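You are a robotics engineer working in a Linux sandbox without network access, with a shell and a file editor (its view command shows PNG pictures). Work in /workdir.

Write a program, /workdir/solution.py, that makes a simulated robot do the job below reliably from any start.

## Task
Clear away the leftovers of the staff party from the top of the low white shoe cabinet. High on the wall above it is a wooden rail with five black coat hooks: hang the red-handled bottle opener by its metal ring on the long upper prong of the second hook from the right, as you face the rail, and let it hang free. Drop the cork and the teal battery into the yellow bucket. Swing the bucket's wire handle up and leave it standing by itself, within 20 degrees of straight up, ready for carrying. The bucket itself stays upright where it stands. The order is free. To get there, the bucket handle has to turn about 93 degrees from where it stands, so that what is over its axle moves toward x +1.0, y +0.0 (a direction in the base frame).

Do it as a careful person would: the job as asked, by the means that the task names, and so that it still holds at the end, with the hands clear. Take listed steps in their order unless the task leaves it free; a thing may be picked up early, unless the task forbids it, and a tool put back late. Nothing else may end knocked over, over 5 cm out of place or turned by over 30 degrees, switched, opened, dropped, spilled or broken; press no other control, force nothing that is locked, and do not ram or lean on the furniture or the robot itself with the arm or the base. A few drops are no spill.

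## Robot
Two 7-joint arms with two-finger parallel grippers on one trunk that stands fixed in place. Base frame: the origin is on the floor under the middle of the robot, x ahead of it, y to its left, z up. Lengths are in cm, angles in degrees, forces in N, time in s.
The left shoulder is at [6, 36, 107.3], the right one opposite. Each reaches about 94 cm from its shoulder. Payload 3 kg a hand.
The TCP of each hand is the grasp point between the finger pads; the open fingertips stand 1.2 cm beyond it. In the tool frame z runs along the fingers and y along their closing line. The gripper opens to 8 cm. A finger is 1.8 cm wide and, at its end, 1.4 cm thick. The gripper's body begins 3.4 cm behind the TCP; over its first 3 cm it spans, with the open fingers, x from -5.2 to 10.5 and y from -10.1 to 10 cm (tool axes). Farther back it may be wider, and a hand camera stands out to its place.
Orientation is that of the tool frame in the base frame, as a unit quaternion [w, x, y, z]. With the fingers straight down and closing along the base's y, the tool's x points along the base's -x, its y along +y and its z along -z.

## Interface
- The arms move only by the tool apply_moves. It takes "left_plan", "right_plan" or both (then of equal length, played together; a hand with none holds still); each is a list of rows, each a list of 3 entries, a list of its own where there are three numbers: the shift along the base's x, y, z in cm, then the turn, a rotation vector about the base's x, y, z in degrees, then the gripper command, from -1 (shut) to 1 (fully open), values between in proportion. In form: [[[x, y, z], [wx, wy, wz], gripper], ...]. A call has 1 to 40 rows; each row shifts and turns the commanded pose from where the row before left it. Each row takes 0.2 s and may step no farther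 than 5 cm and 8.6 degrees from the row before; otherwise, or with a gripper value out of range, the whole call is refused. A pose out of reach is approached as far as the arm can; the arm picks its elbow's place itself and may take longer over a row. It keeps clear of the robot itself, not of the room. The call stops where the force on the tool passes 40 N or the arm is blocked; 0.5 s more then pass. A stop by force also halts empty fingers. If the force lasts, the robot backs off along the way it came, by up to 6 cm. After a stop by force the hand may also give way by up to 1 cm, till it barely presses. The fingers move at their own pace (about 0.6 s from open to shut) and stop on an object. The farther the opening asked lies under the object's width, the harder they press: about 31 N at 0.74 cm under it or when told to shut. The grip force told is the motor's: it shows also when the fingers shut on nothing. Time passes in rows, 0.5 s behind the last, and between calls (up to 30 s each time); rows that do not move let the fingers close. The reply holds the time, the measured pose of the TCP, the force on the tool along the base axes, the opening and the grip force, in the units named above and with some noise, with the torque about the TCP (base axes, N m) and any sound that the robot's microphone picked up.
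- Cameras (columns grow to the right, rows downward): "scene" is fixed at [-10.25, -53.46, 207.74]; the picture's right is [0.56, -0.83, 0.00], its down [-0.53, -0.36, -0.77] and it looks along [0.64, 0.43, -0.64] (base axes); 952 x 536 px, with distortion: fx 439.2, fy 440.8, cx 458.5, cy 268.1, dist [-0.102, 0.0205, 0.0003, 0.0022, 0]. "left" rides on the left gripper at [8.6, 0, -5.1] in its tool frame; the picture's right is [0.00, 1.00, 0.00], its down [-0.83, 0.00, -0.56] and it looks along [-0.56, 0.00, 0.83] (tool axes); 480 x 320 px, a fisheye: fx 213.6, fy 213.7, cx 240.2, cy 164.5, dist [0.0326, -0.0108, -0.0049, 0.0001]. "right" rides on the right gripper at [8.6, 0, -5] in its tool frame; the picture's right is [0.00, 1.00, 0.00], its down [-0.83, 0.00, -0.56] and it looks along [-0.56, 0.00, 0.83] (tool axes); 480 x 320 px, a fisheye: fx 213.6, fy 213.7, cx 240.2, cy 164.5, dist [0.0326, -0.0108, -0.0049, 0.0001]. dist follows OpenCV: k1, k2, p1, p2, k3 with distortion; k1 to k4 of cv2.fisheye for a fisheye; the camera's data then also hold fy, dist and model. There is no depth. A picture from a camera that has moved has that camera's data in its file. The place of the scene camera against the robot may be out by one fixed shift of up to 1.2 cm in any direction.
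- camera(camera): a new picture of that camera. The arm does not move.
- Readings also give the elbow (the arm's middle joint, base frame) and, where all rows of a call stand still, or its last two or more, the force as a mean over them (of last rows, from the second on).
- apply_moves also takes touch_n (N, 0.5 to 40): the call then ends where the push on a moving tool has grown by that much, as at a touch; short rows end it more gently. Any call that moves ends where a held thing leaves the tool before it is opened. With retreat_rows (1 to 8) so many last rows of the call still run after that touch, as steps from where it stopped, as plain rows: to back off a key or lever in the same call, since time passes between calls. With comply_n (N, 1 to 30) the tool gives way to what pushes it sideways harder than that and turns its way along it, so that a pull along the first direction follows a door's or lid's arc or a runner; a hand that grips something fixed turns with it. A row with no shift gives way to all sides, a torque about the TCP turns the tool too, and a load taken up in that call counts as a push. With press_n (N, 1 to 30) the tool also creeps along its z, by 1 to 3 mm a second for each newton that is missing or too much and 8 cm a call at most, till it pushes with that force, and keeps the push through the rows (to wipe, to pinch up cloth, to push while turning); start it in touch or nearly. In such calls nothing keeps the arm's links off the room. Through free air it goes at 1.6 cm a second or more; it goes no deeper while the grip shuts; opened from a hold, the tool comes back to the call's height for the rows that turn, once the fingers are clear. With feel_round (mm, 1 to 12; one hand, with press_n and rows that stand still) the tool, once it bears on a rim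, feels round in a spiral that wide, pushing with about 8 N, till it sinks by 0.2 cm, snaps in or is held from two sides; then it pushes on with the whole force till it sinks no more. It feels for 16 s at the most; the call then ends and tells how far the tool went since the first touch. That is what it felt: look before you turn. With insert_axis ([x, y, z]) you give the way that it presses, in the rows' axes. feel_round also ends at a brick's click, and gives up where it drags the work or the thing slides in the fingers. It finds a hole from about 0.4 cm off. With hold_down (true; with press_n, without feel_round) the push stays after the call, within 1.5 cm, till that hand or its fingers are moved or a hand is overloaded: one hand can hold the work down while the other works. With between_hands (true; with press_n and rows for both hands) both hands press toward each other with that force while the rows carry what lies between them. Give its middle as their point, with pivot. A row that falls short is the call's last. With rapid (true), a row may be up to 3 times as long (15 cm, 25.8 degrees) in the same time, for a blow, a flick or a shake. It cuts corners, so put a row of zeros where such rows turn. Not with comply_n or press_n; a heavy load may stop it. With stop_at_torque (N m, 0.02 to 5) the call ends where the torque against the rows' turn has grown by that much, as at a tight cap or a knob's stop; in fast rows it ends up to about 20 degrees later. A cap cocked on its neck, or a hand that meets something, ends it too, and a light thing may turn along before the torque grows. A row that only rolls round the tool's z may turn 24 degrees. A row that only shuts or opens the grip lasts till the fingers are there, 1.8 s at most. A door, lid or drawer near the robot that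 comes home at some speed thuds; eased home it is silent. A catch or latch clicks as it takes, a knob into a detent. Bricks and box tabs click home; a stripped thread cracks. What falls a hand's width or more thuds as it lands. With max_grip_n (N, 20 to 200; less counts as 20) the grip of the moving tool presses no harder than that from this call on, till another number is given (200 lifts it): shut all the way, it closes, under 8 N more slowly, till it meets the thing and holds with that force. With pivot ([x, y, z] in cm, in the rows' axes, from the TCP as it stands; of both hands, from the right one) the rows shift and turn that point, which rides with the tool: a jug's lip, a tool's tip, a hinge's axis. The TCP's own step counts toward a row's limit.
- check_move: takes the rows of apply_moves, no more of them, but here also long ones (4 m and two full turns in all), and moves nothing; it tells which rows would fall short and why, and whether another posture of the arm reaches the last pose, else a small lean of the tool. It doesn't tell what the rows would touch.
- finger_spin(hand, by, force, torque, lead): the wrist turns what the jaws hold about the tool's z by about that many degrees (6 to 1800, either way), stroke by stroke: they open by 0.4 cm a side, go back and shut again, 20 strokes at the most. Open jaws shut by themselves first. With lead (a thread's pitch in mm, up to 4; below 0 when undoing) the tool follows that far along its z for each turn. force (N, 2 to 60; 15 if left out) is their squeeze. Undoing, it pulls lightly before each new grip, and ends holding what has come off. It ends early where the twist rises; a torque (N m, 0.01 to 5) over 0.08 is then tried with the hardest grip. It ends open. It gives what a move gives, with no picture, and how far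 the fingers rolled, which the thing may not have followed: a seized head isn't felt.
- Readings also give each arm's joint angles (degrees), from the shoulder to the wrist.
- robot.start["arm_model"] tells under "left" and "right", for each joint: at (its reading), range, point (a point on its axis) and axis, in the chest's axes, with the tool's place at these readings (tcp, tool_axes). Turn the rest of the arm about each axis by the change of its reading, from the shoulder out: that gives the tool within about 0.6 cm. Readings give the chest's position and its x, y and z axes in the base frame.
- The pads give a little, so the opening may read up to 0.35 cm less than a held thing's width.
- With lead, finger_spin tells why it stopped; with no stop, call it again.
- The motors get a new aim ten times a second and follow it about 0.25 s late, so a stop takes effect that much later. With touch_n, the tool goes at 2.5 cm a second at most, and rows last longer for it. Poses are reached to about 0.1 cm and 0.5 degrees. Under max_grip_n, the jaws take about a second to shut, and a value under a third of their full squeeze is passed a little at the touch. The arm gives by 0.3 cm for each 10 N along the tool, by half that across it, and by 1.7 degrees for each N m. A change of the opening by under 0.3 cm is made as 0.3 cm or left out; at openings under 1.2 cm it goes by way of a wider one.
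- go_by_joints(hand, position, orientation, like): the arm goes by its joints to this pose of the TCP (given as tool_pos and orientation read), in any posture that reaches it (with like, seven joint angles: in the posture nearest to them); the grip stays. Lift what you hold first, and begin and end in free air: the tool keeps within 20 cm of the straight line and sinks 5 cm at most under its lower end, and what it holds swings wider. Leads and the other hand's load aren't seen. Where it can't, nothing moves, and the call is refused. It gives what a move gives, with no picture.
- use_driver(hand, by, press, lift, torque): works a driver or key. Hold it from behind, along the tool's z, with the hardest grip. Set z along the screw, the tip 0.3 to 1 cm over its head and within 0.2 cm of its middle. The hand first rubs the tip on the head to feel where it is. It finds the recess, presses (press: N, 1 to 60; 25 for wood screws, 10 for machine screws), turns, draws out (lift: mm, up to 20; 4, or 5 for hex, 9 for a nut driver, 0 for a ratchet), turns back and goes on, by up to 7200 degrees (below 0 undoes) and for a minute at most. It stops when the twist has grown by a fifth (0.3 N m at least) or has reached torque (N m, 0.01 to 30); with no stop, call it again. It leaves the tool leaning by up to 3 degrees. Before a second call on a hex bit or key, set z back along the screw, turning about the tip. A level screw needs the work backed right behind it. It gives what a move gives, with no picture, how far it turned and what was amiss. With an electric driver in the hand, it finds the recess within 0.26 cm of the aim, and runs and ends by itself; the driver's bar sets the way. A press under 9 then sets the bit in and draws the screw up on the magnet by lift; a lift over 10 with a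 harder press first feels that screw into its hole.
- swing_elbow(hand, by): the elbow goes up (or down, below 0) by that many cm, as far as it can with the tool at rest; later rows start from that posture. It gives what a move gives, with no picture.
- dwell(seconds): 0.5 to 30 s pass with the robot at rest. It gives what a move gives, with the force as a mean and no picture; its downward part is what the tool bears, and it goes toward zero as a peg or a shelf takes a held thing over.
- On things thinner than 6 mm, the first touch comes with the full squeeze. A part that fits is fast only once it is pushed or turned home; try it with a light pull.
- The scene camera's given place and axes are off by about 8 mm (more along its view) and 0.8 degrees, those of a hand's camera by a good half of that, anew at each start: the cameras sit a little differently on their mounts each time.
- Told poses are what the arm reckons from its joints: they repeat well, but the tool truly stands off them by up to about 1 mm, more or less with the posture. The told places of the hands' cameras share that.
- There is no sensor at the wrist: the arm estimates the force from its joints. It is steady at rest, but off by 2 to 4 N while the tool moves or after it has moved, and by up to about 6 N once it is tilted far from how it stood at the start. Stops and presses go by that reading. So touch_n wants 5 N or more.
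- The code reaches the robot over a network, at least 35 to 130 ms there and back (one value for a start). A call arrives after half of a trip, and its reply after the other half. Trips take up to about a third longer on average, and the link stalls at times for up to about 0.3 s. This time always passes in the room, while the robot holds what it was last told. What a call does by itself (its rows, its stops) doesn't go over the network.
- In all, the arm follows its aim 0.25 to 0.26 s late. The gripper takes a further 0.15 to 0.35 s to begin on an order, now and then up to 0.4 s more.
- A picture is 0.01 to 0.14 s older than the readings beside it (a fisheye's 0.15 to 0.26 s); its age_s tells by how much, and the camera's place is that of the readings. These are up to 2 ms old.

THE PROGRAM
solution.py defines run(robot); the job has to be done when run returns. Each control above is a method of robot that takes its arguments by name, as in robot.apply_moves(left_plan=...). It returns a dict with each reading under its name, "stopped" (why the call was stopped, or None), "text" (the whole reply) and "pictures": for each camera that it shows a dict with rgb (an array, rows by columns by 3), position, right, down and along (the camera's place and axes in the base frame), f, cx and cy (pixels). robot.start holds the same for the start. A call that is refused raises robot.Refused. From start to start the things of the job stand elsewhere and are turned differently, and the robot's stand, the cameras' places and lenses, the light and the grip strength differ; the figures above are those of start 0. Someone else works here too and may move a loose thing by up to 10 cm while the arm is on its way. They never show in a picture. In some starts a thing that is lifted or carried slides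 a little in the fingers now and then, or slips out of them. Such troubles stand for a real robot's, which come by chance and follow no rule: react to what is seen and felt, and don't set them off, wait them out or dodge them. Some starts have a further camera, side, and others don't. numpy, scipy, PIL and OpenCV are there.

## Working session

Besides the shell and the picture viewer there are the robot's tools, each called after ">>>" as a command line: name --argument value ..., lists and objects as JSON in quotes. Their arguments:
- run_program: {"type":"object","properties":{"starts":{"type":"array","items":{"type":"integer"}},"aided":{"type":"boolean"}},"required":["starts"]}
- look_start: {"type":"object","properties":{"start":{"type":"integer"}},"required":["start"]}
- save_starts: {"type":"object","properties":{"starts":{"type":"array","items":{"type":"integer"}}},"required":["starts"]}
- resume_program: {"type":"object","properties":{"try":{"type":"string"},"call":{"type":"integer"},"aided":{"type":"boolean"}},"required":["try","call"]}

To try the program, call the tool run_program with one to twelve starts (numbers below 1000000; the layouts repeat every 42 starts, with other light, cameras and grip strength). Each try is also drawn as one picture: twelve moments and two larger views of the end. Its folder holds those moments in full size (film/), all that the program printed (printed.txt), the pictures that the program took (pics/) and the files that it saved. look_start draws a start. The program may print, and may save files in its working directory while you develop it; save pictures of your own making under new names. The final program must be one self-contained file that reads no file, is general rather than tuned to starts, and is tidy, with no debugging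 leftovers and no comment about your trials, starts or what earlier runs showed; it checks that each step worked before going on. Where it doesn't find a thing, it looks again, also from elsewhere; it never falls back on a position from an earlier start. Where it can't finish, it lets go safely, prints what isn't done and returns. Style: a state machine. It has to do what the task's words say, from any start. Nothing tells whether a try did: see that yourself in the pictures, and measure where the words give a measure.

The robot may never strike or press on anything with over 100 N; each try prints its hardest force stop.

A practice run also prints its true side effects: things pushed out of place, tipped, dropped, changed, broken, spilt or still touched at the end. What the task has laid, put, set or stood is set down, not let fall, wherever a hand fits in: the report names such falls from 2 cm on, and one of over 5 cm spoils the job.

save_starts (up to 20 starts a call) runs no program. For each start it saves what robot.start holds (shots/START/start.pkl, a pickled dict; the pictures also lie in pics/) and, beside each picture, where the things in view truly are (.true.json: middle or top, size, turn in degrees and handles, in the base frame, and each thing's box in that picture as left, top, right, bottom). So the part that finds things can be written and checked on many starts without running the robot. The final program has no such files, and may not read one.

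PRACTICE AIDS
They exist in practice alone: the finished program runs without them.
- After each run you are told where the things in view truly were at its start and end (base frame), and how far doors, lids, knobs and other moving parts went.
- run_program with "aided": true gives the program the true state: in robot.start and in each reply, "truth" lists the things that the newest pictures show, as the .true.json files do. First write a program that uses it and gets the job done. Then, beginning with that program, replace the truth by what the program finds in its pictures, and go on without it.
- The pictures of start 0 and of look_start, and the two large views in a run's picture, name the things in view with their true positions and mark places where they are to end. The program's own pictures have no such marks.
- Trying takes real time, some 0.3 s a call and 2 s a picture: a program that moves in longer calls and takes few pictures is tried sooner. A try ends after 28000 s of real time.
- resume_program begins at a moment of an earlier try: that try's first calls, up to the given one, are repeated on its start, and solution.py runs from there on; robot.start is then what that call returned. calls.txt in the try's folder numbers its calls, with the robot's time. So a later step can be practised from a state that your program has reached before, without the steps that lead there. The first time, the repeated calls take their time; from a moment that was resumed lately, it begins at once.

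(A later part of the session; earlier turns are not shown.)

```bash
cd /workdir; mkdir -p dev; cat > dev/summ.py <<'E'
import pickle,json,glob,numpy as np,os
for s in range(46):
    d=pickle.load(open(f'shots/{s}/start.pkl','rb'))
    T={}
    for f in glob.glob(f'shots/{s}/pics/*.true.json'):
        for t in json.load(open(f))['things']: T[t['name']]=t
    def g(n,k):
        return T[n].get(k) if n in T else None
    print(s,'L',d['left_tool_pos'],'R',d['right_tool_pos'],'chest',d['chest position'],d['chest axes'][0], list(d['pictures']))
    print('   op',g('bottle opener','centre'),g('bottle opener','yaw'),g('bottle opener','size'),'bat',g('battery','centre'),g('battery','size'),'cork',g('cork','centre'),g('cork','size'))
    print('   bk',g('bucket','centre'),g('bucket','yaw'),g('bucket','size'),'h',g('bucket handle','handles'),g('bucket handle','axis'),g('bucket handle','now'),'hook',g('fourth coat hooks hook','top'),g('fourth coat hooks hook','yaw'), [n for n in T if n not in('bottle opener','battery','cork','bucket','bucket handle','fourth coat hooks hook')])
E
python3 dev/summ.py
```

```text
0 L [57.35, 35.94, 130.61] R [57.32, -35.98, 130.61] chest [0.02, -0.01, 107.31] [1.0, 0.0, 0.0] ['scene', 'right', 'left']
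   op [60.4, -31.4, 51.2] -122.0 [14.0, 4.1, 2.3] bat [66.4, -19.7, 52.4] [2.6, 2.6, 4.8] cork [70.2, -43.3, 51.7] [2.4, 2.4, 3.5]
   bk [70.0, 5.0, 63.2] -90.0 [28.0, 27.6, 26.5] h [[55.4, 5.0, 73.7]] [0.0, -1.0, 0.0] 93.0 hook [79.5, -24.0, 166.8] -90.0 ['key cabinet door']
1 L [34.11, 35.98, 130.57] R [6.79, -77.96, 130.62] chest [-0.02, 0.0, 107.28] [1.0, 0.0, 0.0] ['scene', 'right', 'left', 'side']
   op [23.8, -88.8, 51.2] 44.0 [14.0, 4.1, 2.3] bat [21.1, -65.7, 52.4] [2.6, 2.6, 4.8] cork [23.9, -80.9, 51.7] [2.4, 2.4, 3.5]
   bk [49.5, -56.6, 63.2] -135.0 [28.0, 27.6, 26.5] h [[39.2, -46.3, 73.7]] [-0.71, -0.71, 0.0] 93.0 hook [35.7, -83.8, 166.8] -135.0 ['entrance door']
2 L [57.31, 36.02, 130.64] R [57.32, -36.04, 130.62] chest [0.01, 0.0, 107.3] [1.0, 0.0, 0.0] ['scene', 'right', 'left']
   op [56.0, 2.4, 51.2] 161.0 [14.0, 4.1, 2.3] bat [69.0, 7.2, 52.4] [2.6, 2.6, 4.8] cork [72.3, -21.3, 51.7] [2.4, 2.4, 3.5]
   bk [65.0, 25.0, 63.2] -90.0 [28.0, 27.6, 26.5] h [[50.4, 25.0, 73.7]] [0.0, -1.0, 0.0] 93.0 hook [74.5, -4.0, 166.8] -90.0 []
3 L [57.31, 35.99, 130.62] R [57.3, -35.98, 130.63] chest [-0.02, 0.0, 107.29] [1.0, 0.0, 0.0] ['scene', 'right', 'left']
   op [73.9, -43.9, 51.2] 52.0 [14.0, 4.1, 2.3] bat [59.6, -52.5, 52.4] [2.6, 2.6, 4.8] cork [64.9, -52.4, 51.7] [2.4, 2.4, 3.5]
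   bk [70.0, -5.0, 63.2] -90.0 [28.0, 27.6, 26.5] h [[55.4, -5.0, 73.7]] [0.0, -1.0, 0.0] 93.0 hook [79.5, -34.0, 166.8] -90.0 ['key cabinet door']
4 L [57.3, 35.95, 130.6] R [57.26, -36.03, 130.67] chest [0.01, -0.0, 107.31] [1.0, 0.0, 0.0] ['scene', 'right', 'left', 'side']
   op [74.3, -15.1, 51.2] 116.0 [14.0, 4.1, 2.3] bat [74.6, 6.2, 52.4] [2.6, 2.6, 4.8] cork [64.5, -11.2, 51.7] [2.4, 2.4, 3.5]
   bk [65.0, 25.0, 63.2] -90.0 [28.0, 27.6, 26.5] h [[50.4, 25.0, 73.7]] [0.0, -1.0, 0.0] 93.0 hook [74.5, -4.0, 166.8] -90.0 []
5 L [57.32, 35.97, 130.64] R [57.33, -35.97, 130.64] chest [-0.01, 0.0, 107.29] [1.0, 0.0, 0.0] ['scene', 'right', 'left']
   op [81.4, -34.1, 51.2] -90.0 [14.0, 4.1, 2.3] bat [76.5, -22.7, 52.4] [2.6, 2.6, 4.8] cork [69.3, -37.8, 51.7] [2.4, 2.4, 3.5]
   bk [70.0, 5.0, 63.2] -90.0 [28.0, 27.6, 26.5] h [[55.4, 5.0, 73.7]] [0.0, -1.0, 0.0] 93.0 hook None None ['key cabinet door']
6 L [57.33, 35.99, 130.57] R [45.19, -36.03, 130.61] chest [0.0, -0.01, 107.3] [1.0, 0.0, 0.0] ['scene', 'right', 'left']
   op [78.0, 20.0, 51.2] 141.0 [14.0, 4.1, 2.3] bat [61.2, 36.2, 52.4] [2.6, 2.6, 4.8] cork [56.3, 25.3, 51.7] [2.4, 2.4, 3.5]
   bk [46.0, 53.0, 63.2] -45.0 [28.0, 27.6, 26.5] h [[35.7, 42.7, 73.7]] [0.71, -0.71, 0.0] 93.0 hook [73.2, 39.2, 166.8] -45.0 []
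7 L [57.33, 36.03, 130.61] R [57.32, -36.01, 130.64] chest [0.0, -0.0, 107.29] [1.0, 0.0, 0.0] ['scene', 'right', 'left']
   op [78.2, -38.2, 51.2] -70.0 [14.0, 4.1, 2.3] bat [60.0, -27.9, 52.4] [2.6, 2.6, 4.8] cork [58.6, -48.8, 51.7] [2.4, 2.4, 3.5]
   bk [70.0, 0.0, 63.2] -90.0 [28.0, 27.6, 26.5] h [[55.4, 0.0, 73.7]] [0.0, -1.0, 0.0] 93.0 hook [79.5, -29.0, 166.8] -90.0 ['key cabinet door']
8 L [57.33, 36.02, 130.63] R [57.34, -35.98, 130.64] chest [-0.01, -0.01, 107.32] [1.0, 0.0, 0.0] ['scene', 'right', 'left']
   op [73.2, 31.5, 51.2] 128.0 [14.0, 4.1, 2.3] bat [68.6, 23.5, 52.4] [2.6, 2.6, 4.8] cork [59.8, 22.9, 51.7] [2.4, 2.4, 3.5]
   bk [49.5, 49.5, 63.2] -45.0 [28.0, 27.6, 26.5] h [[39.2, 39.2, 73.7]] [0.71, -0.71, 0.0] 93.0 hook [76.7, 35.7, 166.8] -45.0 []
9 L [57.31, 36.04, 130.63] R [57.35, -36.06, 130.62] chest [-0.01, -0.0, 107.28] [1.0, 0.0, 0.0] ['scene', 'right', 'left']
   op [75.5, -42.7, 51.2] 144.0 [14.0, 4.1, 2.3] bat [65.2, -39.0, 52.4] [2.6, 2.6, 4.8] cork [80.4, -32.6, 51.7] [2.4, 2.4, 3.5]
   bk [70.0, 0.0, 63.2] -90.0 [28.0, 27.6, 26.5] h [[55.4, 0.0, 73.7]] [0.0, -1.0, 0.0] 93.0 hook [79.5, -29.0, 166.8] -90.0 ['key cabinet door']
10 L [57.32, 36.0, 130.62] R [57.38, -36.0, 130.6] chest [-0.01, -0.01, 107.31] [1.0, 0.0, 0.0] ['scene', 'right', 'left', 'side']
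   op [56.4, -6.3, 51.2] 118.0 [14.0, 4.1, 2.3] bat [52.1, -22.2, 52.4] [2.6, 2.6, 4.8] cork [74.7, -23.8, 51.7] [2.4, 2.4, 3.5]
   bk [65.0, 25.0, 63.2] -90.0 [28.0, 27.6, 26.5] h [[50.4, 25.0, 73.7]] [0.0, -1.0, 0.0] 93.0 hook [74.5, -4.0, 166.8] -90.0 []
11 L [57.34, 35.98, 130.63] R [57.3, -35.96, 130.63] chest [0.0, 0.01, 107.32] [1.0, 0.0, 0.0] ['scene', 'right', 'left']
   op [74.6, -41.9, 51.2] -70.0 [14.0, 4.1, 2.3] bat [64.6, -33.9, 52.4] [2.6, 2.6, 4.8] cork [66.0, -42.3, 51.7] [2.4, 2.4, 3.5]
   bk [70.0, 0.0, 63.2] -90.0 [28.0, 27.6, 26.5] h [[55.4, 0.0, 73.7]] [0.0, -1.0, 0.0] 93.0 hook [79.5, -29.0, 166.8] -90.0 ['key cabinet door']
12 L [57.35, 35.93, 130.68] R [57.34, -36.04, 130.58] chest [0.01, -0.01, 107.31] [1.0, 0.0, 0.0] ['scene', 'right', 'left', 'side']
   op [73.8, -2.3, 51.2] -94.0 [14.0, 4.1, 2.3] bat [51.0, -9.1, 52.4] [2.6, 2.6, 4.8] cork [76.5, -15.5, 51.7] [2.4, 2.4, 3.5]
   bk [65.0, 25.0, 63.2] -90.0 [28.0, 27.6, 26.5] h [[50.4, 25.0, 73.7]] [0.0, -1.0, 0.0] 93.0 hook [74.5, -4.0, 166.8] -90.0 []
13 L [57.31, 36.01, 130.58] R [57.33, -35.95, 130.64] chest [0.0, 0.01, 107.31] [1.0, 0.0, 0.0] ['scene', 'right', 'left', 'side']
   op [73.9, 17.6, 51.2] -80.0 [14.0, 4.1, 2.3] bat [68.0, 34.4, 52.4] [2.6, 2.6, 4.8] cork [57.4, 29.3, 51.7] [2.4, 2.4, 3.5]
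   bk [53.0, 53.0, 63.2] -45.0 [28.0, 27.6, 26.5] h [[42.7, 42.7, 73.7]] [0.71, -0.71, 0.0] 93.0 hook [80.3, 39.2, 166.8] -45.0 []
14 L [57.3, 36.0, 130.63] R [57.33, -36.02, 130.58] chest [-0.0, 0.0, 107.3] [1.0, 0.0, 0.0] ['scene', 'right', 'left', 'side']
   op [67.2, -6.5, 51.2] 53.0 [14.0, 4.1, 2.3] bat [55.6, -2.3, 52.4] [2.6, 2.6, 4.8] cork [61.0, -25.4, 51.7] [2.4, 2.4, 3.5]
   bk [65.0, 25.0, 63.2] -90.0 [28.0, 27.6, 26.5] h [[50.4, 25.0, 73.7]] [0.0, -1.0, 0.0] 93.0 hook [74.5, -4.0, 166.8] -90.0 []
15 L [57.31, 36.0, 130.71] R [57.3, -36.0, 130.64] chest [0.0, 0.02, 107.31] [1.0, 0.0, 0.0] ['scene', 'right', 'left']
   op [72.1, -49.1, 51.2] -64.0 [14.0, 4.1, 2.3] bat [81.1, -43.9, 52.4] [2.6, 2.6, 4.8] cork [71.1, -33.8, 51.7] [2.4, 2.4, 3.5]
   bk [70.0, -5.0, 63.2] -90.0 [28.0, 27.6, 26.5] h [[55.4, -5.0, 73.7]] [0.0, -1.0, 0.0] 93.0 hook [79.5, -34.0, 166.8] -90.0 ['key cabinet door']
16 L [45.21, 36.02, 130.62] R [6.88, -77.96, 130.65] chest [-0.0, -0.01, 107.29] [1.0, 0.0, 0.0] ['scene', 'right', 'left']
   op [36.8, -76.2, 51.2] 55.0 [14.0, 4.1, 2.3] bat [17.0, -78.4, 52.4] [2.6, 2.6, 4.8] cork [30.2, -71.5, 51.7] [2.4, 2.4, 3.5]
   bk [49.5, -49.5, 63.2] -135.0 [28.0, 27.6, 26.5] h [[39.2, -39.2, 73.7]] [-0.71, -0.71, 0.0] 93.0 hook [35.7, -76.7, 166.8] -135.0 ['entrance door']
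17 L [57.34, 36.0, 130.65] R [57.34, -35.97, 130.6] chest [-0.0, 0.0, 107.31] [1.0, 0.0, 0.0] ['scene', 'right', 'left']
   op [71.8, -43.0, 51.2] 180.0 [14.0, 4.1, 2.3] bat [56.2, -26.7, 52.4] [2.6, 2.6, 4.8] cork [72.2, -35.2, 51.7] [2.4, 2.4, 3.5]
   bk [70.0, -5.0, 63.2] -90.0 [28.0, 27.6, 26.5] h [[55.4, -5.0, 73.7]] [0.0, -1.0, 0.0] 93.0 hook [79.5, -34.0, 166.8] -90.0 ['key cabinet door']
18 L [57.35, 35.95, 130.57] R [57.32, -36.04, 130.63] chest [-0.0, 0.01, 107.3] [1.0, 0.0, 0.0] ['scene', 'right', 'left']
   op [75.5, -49.1, 51.2] -176.0 [14.0, 4.1, 2.3] bat [58.2, -40.2, 52.4] [2.6, 2.6, 4.8] cork None None
   bk [70.0, -5.0, 63.2] -90.0 [28.0, 27.6, 26.5] h [[55.4, -5.0, 73.7]] [0.0, -1.0, 0.0] 93.0 hook [79.5, -34.0, 166.8] -90.0 ['key cabinet door']
19 L [57.29, 36.07, 130.66] R [57.34, -36.01, 130.59] chest [-0.0, -0.02, 107.3] [1.0, 0.0, 0.0] ['scene', 'right', 'left']
   op [71.8, -38.4, 51.2] -145.0 [14.0, 4.1, 2.3] bat [68.9, -27.8, 52.4] [2.6, 2.6, 4.8] cork [57.0, -23.2, 51.7] [2.4, 2.4, 3.5]
   bk [70.0, 0.0, 63.2] -90.0 [28.0, 27.6, 26.5] h [[55.4, 0.0, 73.7]] [0.0, -1.0, 0.0] 93.0 hook [79.5, -29.0, 166.8] -90.0 ['key cabinet door']
20 L [57.3, 36.0, 130.62] R [57.32, -36.02, 130.58] chest [-0.01, -0.0, 107.29] [1.0, 0.0, 0.0] ['scene', 'right', 'left']
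   op [81.7, -31.8, 51.2] -144.0 [14.0, 4.1, 2.3] bat [64.5, -17.9, 52.4] [2.6, 2.6, 4.8] cork None None
   bk [75.0, 5.0, 63.2] -90.0 [28.0, 27.6, 26.5] h [[60.4, 5.0, 73.7]] [0.0, -1.0, 0.0] 93.0 hook [84.5, -24.0, 166.8] -90.0 ['key cabinet door']
21 L [57.31, 35.98, 130.67] R [57.33, -35.98, 130.65] chest [0.01, -0.0, 107.29] [1.0, 0.0, 0.0] ['scene', 'right', 'left']
   op [75.9, -28.7, 51.2] 28.0 [14.0, 4.1, 2.3] bat [65.9, -38.0, 52.4] [2.6, 2.6, 4.8] cork [79.5, -40.6, 51.7] [2.4, 2.4, 3.5]
   bk [70.0, 0.0, 63.2] -90.0 [28.0, 27.6, 26.5] h [[55.4, 0.0, 73.7]] [0.0, -1.0, 0.0] 93.0 hook [79.5, -29.0, 166.8] -90.0 ['key cabinet door']
22 L [57.31, 36.03, 130.58] R [45.15, -35.96, 130.62] chest [-0.01, 0.01, 107.3] [1.0, 0.0, 0.0] ['scene', 'right', 'left']
   op [76.8, 20.8, 51.2] -14.0 [14.0, 4.1, 2.3] bat [55.0, 37.8, 52.4] [2.6, 2.6, 4.8] cork [57.7, 30.8, 51.7] [2.4, 2.4, 3.5]
   bk [46.0, 53.0, 63.2] -45.0 [28.0, 27.6, 26.5] h [[35.7, 42.7, 73.7]] [0.71, -0.71, 0.0] 93.0 hook [73.2, 39.2, 166.8] -45.0 []
23 L [57.35, 35.97, 130.55] R [57.36, -36.03, 130.6] chest [-0.01, -0.02, 107.32] [1.0, 0.0, 0.0] ['scene', 'right', 'left', 'side']
   op [75.2, 22.1, 51.2] 26.0 [14.0, 4.1, 2.3] bat [53.7, 26.0, 52.4] [2.6, 2.6, 4.8] cork [69.4, 27.1, 51.7] [2.4, 2.4, 3.5]
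   bk [49.5, 49.5, 63.2] -45.0 [28.0, 27.6, 26.5] h [[39.2, 39.2, 73.7]] [0.71, -0.71, 0.0] 93.0 hook [76.7, 35.7, 166.8] -45.0 []
24 L [57.32, 35.99, 130.62] R [57.34, -35.97, 130.62] chest [0.01, 0.01, 107.29] [1.0, 0.0, 0.0] ['scene', 'right', 'left', 'side']
   op [79.3, -24.4, 51.2] 84.0 [14.0, 4.1, 2.3] bat [69.5, -23.3, 52.4] [2.6, 2.6, 4.8] cork [73.0, -6.1, 51.7] [2.4, 2.4, 3.5]
   bk [75.0, 15.0, 63.2] -90.0 [28.0, 27.6, 26.5] h [[60.4, 15.0, 73.7]] [0.0, -1.0, 0.0] 93.0 hook [84.5, -14.0, 166.8] -90.0 ['key cabinet door']
25 L [57.32, 36.03, 130.61] R [57.32, -36.02, 130.63] chest [0.01, 0.01, 107.29] [1.0, 0.0, 0.0] ['scene', 'right', 'left']
   op [77.6, -7.1, 51.2] 135.0 [14.0, 4.1, 2.3] bat [59.8, 2.8, 52.4] [2.6, 2.6, 4.8] cork [75.8, -20.3, 51.7] [2.4, 2.4, 3.5]
   bk [70.0, 20.0, 63.2] -90.0 [28.0, 27.6, 26.5] h [[55.4, 20.0, 73.7]] [0.0, -1.0, 0.0] 93.0 hook [79.5, -9.0, 166.8] -90.0 ['key cabinet door']
26 L [57.33, 36.01, 130.65] R [57.29, -35.93, 130.64] chest [-0.0, -0.01, 107.3] [1.0, 0.0, 0.0] ['scene', 'right', 'left']
   op [69.8, -41.3, 51.2] 126.0 [14.0, 4.1, 2.3] bat [61.2, -24.3, 52.4] [2.6, 2.6, 4.8] cork [73.0, -54.3, 51.7] [2.4, 2.4, 3.5]
   bk [70.0, -5.0, 63.2] -90.0 [28.0, 27.6, 26.5] h [[55.4, -5.0, 73.7]] [0.0, -1.0, 0.0] 93.0 hook [79.5, -34.0, 166.8] -90.0 ['key cabinet door']
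27 L [57.35, 35.98, 130.58] R [45.19, -35.98, 130.62] chest [-0.01, 0.0, 107.31] [1.0, 0.0, 0.0] ['scene', 'right', 'left', 'side']
   op [65.1, 34.2, 51.2] -62.0 [14.0, 4.1, 2.3] bat [68.2, 46.4, 52.4] [2.6, 2.6, 4.8] cork [78.0, 26.9, 51.7] [2.4, 2.4, 3.5]
   bk [46.0, 53.0, 63.2] -45.0 [28.0, 27.6, 26.5] h [[35.7, 42.7, 73.7]] [0.71, -0.71, 0.0] 93.0 hook [73.2, 39.2, 166.8] -45.0 []
28 L [57.31, 36.01, 130.61] R [57.3, -36.0, 130.62] chest [0.0, -0.0, 107.3] [1.0, 0.0, 0.0] ['scene', 'right', 'left', 'side']
   op [68.4, -4.7, 51.2] 130.0 [14.0, 4.1, 2.3] bat [68.5, 6.8, 52.4] [2.6, 2.6, 4.8] cork [72.2, -19.6, 51.7] [2.4, 2.4, 3.5]
   bk [65.0, 25.0, 63.2] -90.0 [28.0, 27.6, 26.5] h [[50.4, 25.0, 73.7]] [0.0, -1.0, 0.0] 93.0 hook [74.5, -4.0, 166.8] -90.0 []
29 L [57.32, 36.02, 130.62] R [57.33, -36.0, 130.6] chest [0.01, -0.02, 107.3] [1.0, 0.0, 0.0] ['scene', 'right', 'left']
   op [69.5, -28.4, 51.2] 178.0 [14.0, 4.1, 2.3] bat [82.6, -34.6, 52.4] [2.6, 2.6, 4.8] cork [73.0, -40.0, 51.7] [2.4, 2.4, 3.5]
   bk [70.0, 0.0, 63.2] -90.0 [28.0, 27.6, 26.5] h [[55.4, 0.0, 73.7]] [0.0, -1.0, 0.0] 93.0 hook [79.5, -29.0, 166.8] -90.0 ['key cabinet door']
30 L [57.33, 35.93, 130.62] R [57.27, -35.96, 130.66] chest [0.0, 0.01, 107.29] [1.0, 0.0, 0.0] ['scene', 'right', 'left']
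   op [68.0, -34.2, 51.2] 159.0 [14.0, 4.1, 2.3] bat [75.7, -44.5, 52.4] [2.6, 2.6, 4.8] cork [82.3, -41.1, 51.7] [2.4, 2.4, 3.5]
   bk [75.0, 0.0, 63.2] -90.0 [28.0, 27.6, 26.5] h [[60.4, 0.0, 73.7]] [0.0, -1.0, 0.0] 93.0 hook [84.5, -29.0, 166.8] -90.0 ['key cabinet door']
31 L [57.32, 36.0, 130.65] R [57.31, -36.03, 130.63] chest [-0.0, -0.01, 107.29] [1.0, 0.0, 0.0] ['scene', 'right', 'left']
   op [74.0, -31.9, 51.2] 179.0 [14.0, 4.1, 2.3] bat [74.3, -22.5, 52.4] [2.6, 2.6, 4.8] cork [81.0, -43.1, 51.7] [2.4, 2.4, 3.5]
   bk [70.0, 0.0, 63.2] -90.0 [28.0, 27.6, 26.5] h [[55.4, 0.0, 73.7]] [0.0, -1.0, 0.0] 93.0 hook None None ['key cabinet door']
32 L [57.3, 36.02, 130.65] R [57.33, -36.0, 130.64] chest [0.02, 0.0, 107.3] [1.0, 0.0, 0.0] ['scene', 'right', 'left', 'side']
   op [66.7, -16.8, 51.2] -101.0 [14.0, 4.1, 2.3] bat [77.2, -10.4, 52.4] [2.6, 2.6, 4.8] cork [63.7, 3.1, 51.7] [2.4, 2.4, 3.5]
   bk [65.0, 25.0, 63.2] -90.0 [28.0, 27.6, 26.5] h [[50.4, 25.0, 73.7]] [0.0, -1.0, 0.0] 93.0 hook [74.5, -4.0, 166.8] -90.0 []
33 L [57.34, 36.04, 130.62] R [57.27, -36.07, 130.6] chest [-0.01, 0.0, 107.31] [1.0, 0.0, 0.0] ['scene', 'right', 'left']
   op [81.4, -28.8, 51.2] 47.0 [14.0, 4.1, 2.3] bat [63.5, -14.4, 52.4] [2.6, 2.6, 4.8] cork [66.9, -23.2, 51.7] [2.4, 2.4, 3.5]
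   bk [75.0, 15.0, 63.2] -90.0 [28.0, 27.6, 26.5] h [[60.4, 15.0, 73.7]] [0.0, -1.0, 0.0] 93.0 hook None None ['key cabinet door']
34 L [57.3, 36.02, 130.68] R [57.34, -35.97, 130.64] chest [-0.01, 0.01, 107.28] [1.0, 0.0, 0.0] ['scene', 'right', 'left', 'side']
   op [72.3, 21.5, 51.2] -48.0 [14.0, 4.1, 2.3] bat [58.5, 26.9, 52.4] [2.6, 2.6, 4.8] cork [63.6, 19.8, 51.7] [2.4, 2.4, 3.5]
   bk [49.5, 49.5, 63.2] -45.0 [28.0, 27.6, 26.5] h [[39.2, 39.2, 73.7]] [0.71, -0.71, 0.0] 93.0 hook [76.7, 35.7, 166.8] -45.0 []
35 L [57.33, 35.99, 130.65] R [57.3, -35.99, 130.62] chest [0.0, 0.0, 107.31] [1.0, 0.0, 0.0] ['scene', 'right', 'left']
   op [72.2, -36.8, 51.2] 17.0 [14.0, 4.1, 2.3] bat [72.0, -29.9, 52.4] [2.6, 2.6, 4.8] cork [74.3, -52.7, 51.7] [2.4, 2.4, 3.5]
   bk [75.0, -5.0, 63.2] -90.0 [28.0, 27.6, 26.5] h [[60.4, -5.0, 73.7]] [0.0, -1.0, 0.0] 93.0 hook [84.5, -34.0, 166.8] -90.0 ['key cabinet door']
36 L [57.31, 35.99, 130.64] R [57.27, -36.07, 130.67] chest [-0.0, 0.0, 107.3] [1.0, 0.0, 0.0] ['scene', 'right', 'left', 'side']
   op [71.6, -6.3, 51.2] -148.0 [14.0, 4.1, 2.3] bat [78.1, 6.9, 52.4] [2.6, 2.6, 4.8] cork [58.4, -5.1, 51.7] [2.4, 2.4, 3.5]
   bk [65.0, 25.0, 63.2] -90.0 [28.0, 27.6, 26.5] h [[50.4, 25.0, 73.7]] [0.0, -1.0, 0.0] 93.0 hook [74.5, -4.0, 166.8] -90.0 []
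37 L [57.32, 36.05, 130.55] R [57.3, -35.98, 130.65] chest [0.01, -0.0, 107.3] [1.0, 0.0, 0.0] ['scene', 'right', 'left']
   op [79.8, -28.9, 51.2] 85.0 [14.0, 4.1, 2.3] bat [64.1, -35.0, 52.4] [2.6, 2.6, 4.8] cork [72.0, -53.7, 51.7] [2.4, 2.4, 3.5]
   bk [70.0, -5.0, 63.2] -90.0 [28.0, 27.6, 26.5] h [[55.4, -5.0, 73.7]] [0.0, -1.0, 0.0] 93.0 hook [79.5, -34.0, 166.8] -90.0 ['key cabinet door']
38 L [57.32, 36.01, 130.6] R [57.36, -35.92, 130.64] chest [-0.0, -0.0, 107.3] [1.0, 0.0, 0.0] ['scene', 'right', 'left']
   op [71.1, -53.6, 51.2] -13.0 [14.0, 4.1, 2.3] bat [82.1, -31.6, 52.4] [2.6, 2.6, 4.8] cork [66.8, -45.1, 51.7] [2.4, 2.4, 3.5]
   bk [75.0, -5.0, 63.2] -90.0 [28.0, 27.6, 26.5] h [[60.4, -5.0, 73.7]] [0.0, -1.0, 0.0] 93.0 hook [84.5, -34.0, 166.8] -90.0 ['key cabinet door']
39 L [57.34, 35.98, 130.59] R [57.34, -35.98, 130.65] chest [-0.01, -0.01, 107.29] [1.0, 0.0, 0.0] ['scene', 'right', 'left', 'side']
   op [55.3, -11.7, 51.2] 175.0 [14.0, 4.1, 2.3] bat [71.6, -16.4, 52.4] [2.6, 2.6, 4.8] cork [63.4, -6.0, 51.7] [2.4, 2.4, 3.5]
   bk [65.0, 25.0, 63.2] -90.0 [28.0, 27.6, 26.5] h [[50.4, 25.0, 73.7]] [0.0, -1.0, 0.0] 93.0 hook [74.5, -4.0, 166.8] -90.0 []
40 L [57.28, 36.01, 130.63] R [57.33, -35.99, 130.6] chest [-0.0, 0.01, 107.29] [1.0, 0.0, 0.0] ['scene', 'right', 'left', 'side']
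   op [69.3, 15.1, 51.2] -28.0 [14.0, 4.1, 2.3] bat [69.1, 37.7, 52.4] [2.6, 2.6, 4.8] cork [84.5, 26.2, 51.7] [2.4, 2.4, 3.5]
   bk [49.5, 49.5, 63.2] -45.0 [28.0, 27.6, 26.5] h [[39.2, 39.2, 73.7]] [0.71, -0.71, 0.0] 93.0 hook [76.7, 35.7, 166.8] -45.0 []
41 L [57.33, 35.99, 130.61] R [57.32, -36.0, 130.6] chest [-0.02, 0.01, 107.29] [1.0, 0.0, 0.0] ['scene', 'right', 'left', 'side']
   op [69.6, -5.2, 51.2] -45.0 [14.0, 4.1, 2.3] bat [58.4, -11.5, 52.4] [2.6, 2.6, 4.8] cork [63.4, -24.3, 51.7] [2.4, 2.4, 3.5]
   bk [70.0, 20.0, 63.2] -90.0 [28.0, 27.6, 26.5] h [[55.4, 20.0, 73.7]] [0.0, -1.0, 0.0] 93.0 hook [79.5, -9.0, 166.8] -90.0 ['key cabinet door']
42 L [57.25, 35.94, 130.57] R [57.33, -36.03, 130.62] chest [-0.01, 0.02, 107.3] [1.0, 0.0, 0.0] ['scene', 'right', 'left', 'side']
   op [60.4, -31.4, 51.2] -122.0 [14.0, 4.1, 2.3] bat [66.4, -19.7, 52.4] [2.6, 2.6, 4.8] cork [70.2, -43.3, 51.7] [2.4, 2.4, 3.5]
   bk [70.0, 5.0, 63.2] -90.0 [28.0, 27.6, 26.5] h [[55.4, 5.0, 73.7]] [0.0, -1.0, 0.0] 93.0 hook [79.5, -24.0, 166.8] -90.0 ['key cabinet door']
43 L [34.04, 35.98, 130.61] R [6.86, -77.98, 130.66] chest [-0.01, 0.0, 107.3] [1.0, 0.0, 0.0] ['scene', 'right', 'left']
   op [23.8, -88.8, 51.2] 44.0 [14.0, 4.1, 2.3] bat [21.1, -65.7, 52.4] [2.6, 2.6, 4.8] cork [23.9, -80.9, 51.7] [2.4, 2.4, 3.5]
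   bk [49.5, -56.6, 63.2] -135.0 [28.0, 27.6, 26.5] h [[39.2, -46.3, 73.7]] [-0.71, -0.71, 0.0] 93.0 hook [35.7, -83.8, 166.8] -135.0 ['entrance door']
44 L [57.33, 35.97, 130.6] R [57.31, -35.98, 130.63] chest [0.01, -0.01, 107.31] [1.0, 0.0, 0.0] ['scene', 'right', 'left', 'side']
   op [56.0, 2.4, 51.2] 161.0 [14.0, 4.1, 2.3] bat [69.0, 7.2, 52.4] [2.6, 2.6, 4.8] cork [72.3, -21.3, 51.7] [2.4, 2.4, 3.5]
   bk [65.0, 25.0, 63.2] -90.0 [28.0, 27.6, 26.5] h [[50.4, 25.0, 73.7]] [0.0, -1.0, 0.0] 93.0 hook [74.5, -4.0, 166.8] -90.0 []
45 L [57.29, 35.99, 130.61] R [57.34, -36.01, 130.61] chest [-0.0, 0.01, 107.29] [1.0, 0.0, 0.0] ['scene', 'right', 'left']
   op [73.9, -43.9, 51.2] 52.0 [14.0, 4.1, 2.3] bat [59.6, -52.5, 52.4] [2.6, 2.6, 4.8] cork [64.9, -52.4, 51.7] [2.4, 2.4, 3.5]
   bk [70.0, -5.0, 63.2] -90.0 [28.0, 27.6, 26.5] h [[55.4, -5.0, 73.7]] [0.0, -1.0, 0.0] 93.0 hook [79.5, -34.0, 166.8] -90.0 ['key cabinet door']
```

```bash
cd /workdir; cat > dev/mont.py <<'E'
import sys,cv2,numpy as np
def mont(files,out,cols=3,w=None):
    ims=[cv2.imread(f) if isinstance(f,str) else f for f in files]
    if w: ims=[cv2.resize(i,(w,int(i.shape[0]*w/i.shape[1])),interpolation=cv2.INTER_AREA if w<i.shape[1] else cv2.INTER_CUBIC) for i in ims]
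    H=max(i.shape[0] for i in ims);W=max(i.shape[1] for i in ims)
    rows=(len(ims)+cols-1)//cols
    M=np.zeros((rows*H,cols*W,3),np.uint8)
    for k,i in enumerate(ims):
        M[(k//cols)*H:(k//cols)*H+i.shape[0],(k%cols)*W:(k%cols)*W+i.shape[1]]=i
    cv2.imwrite(out,M)
if __name__=='__main__':
    mont(sys.argv[4:],sys.argv[1],int(sys.argv[2]),int(sys.argv[3]) or None)
E
python3 dev/mont.py /tmp/m.png 3 640 $(for s in 1 2 3 5 6 8 16 24 31 33 38 40; do echo shots/$s/pics/000_scene.png; done)
python3 dev/mont.py /tmp/m2.png 4 0 $(for s in 1 2 3 5 6 8 16 24 ; do echo shots/$s/pics/000_right.png shots/$s/pics/000_left.png; done)
```

```text
(no output)
```

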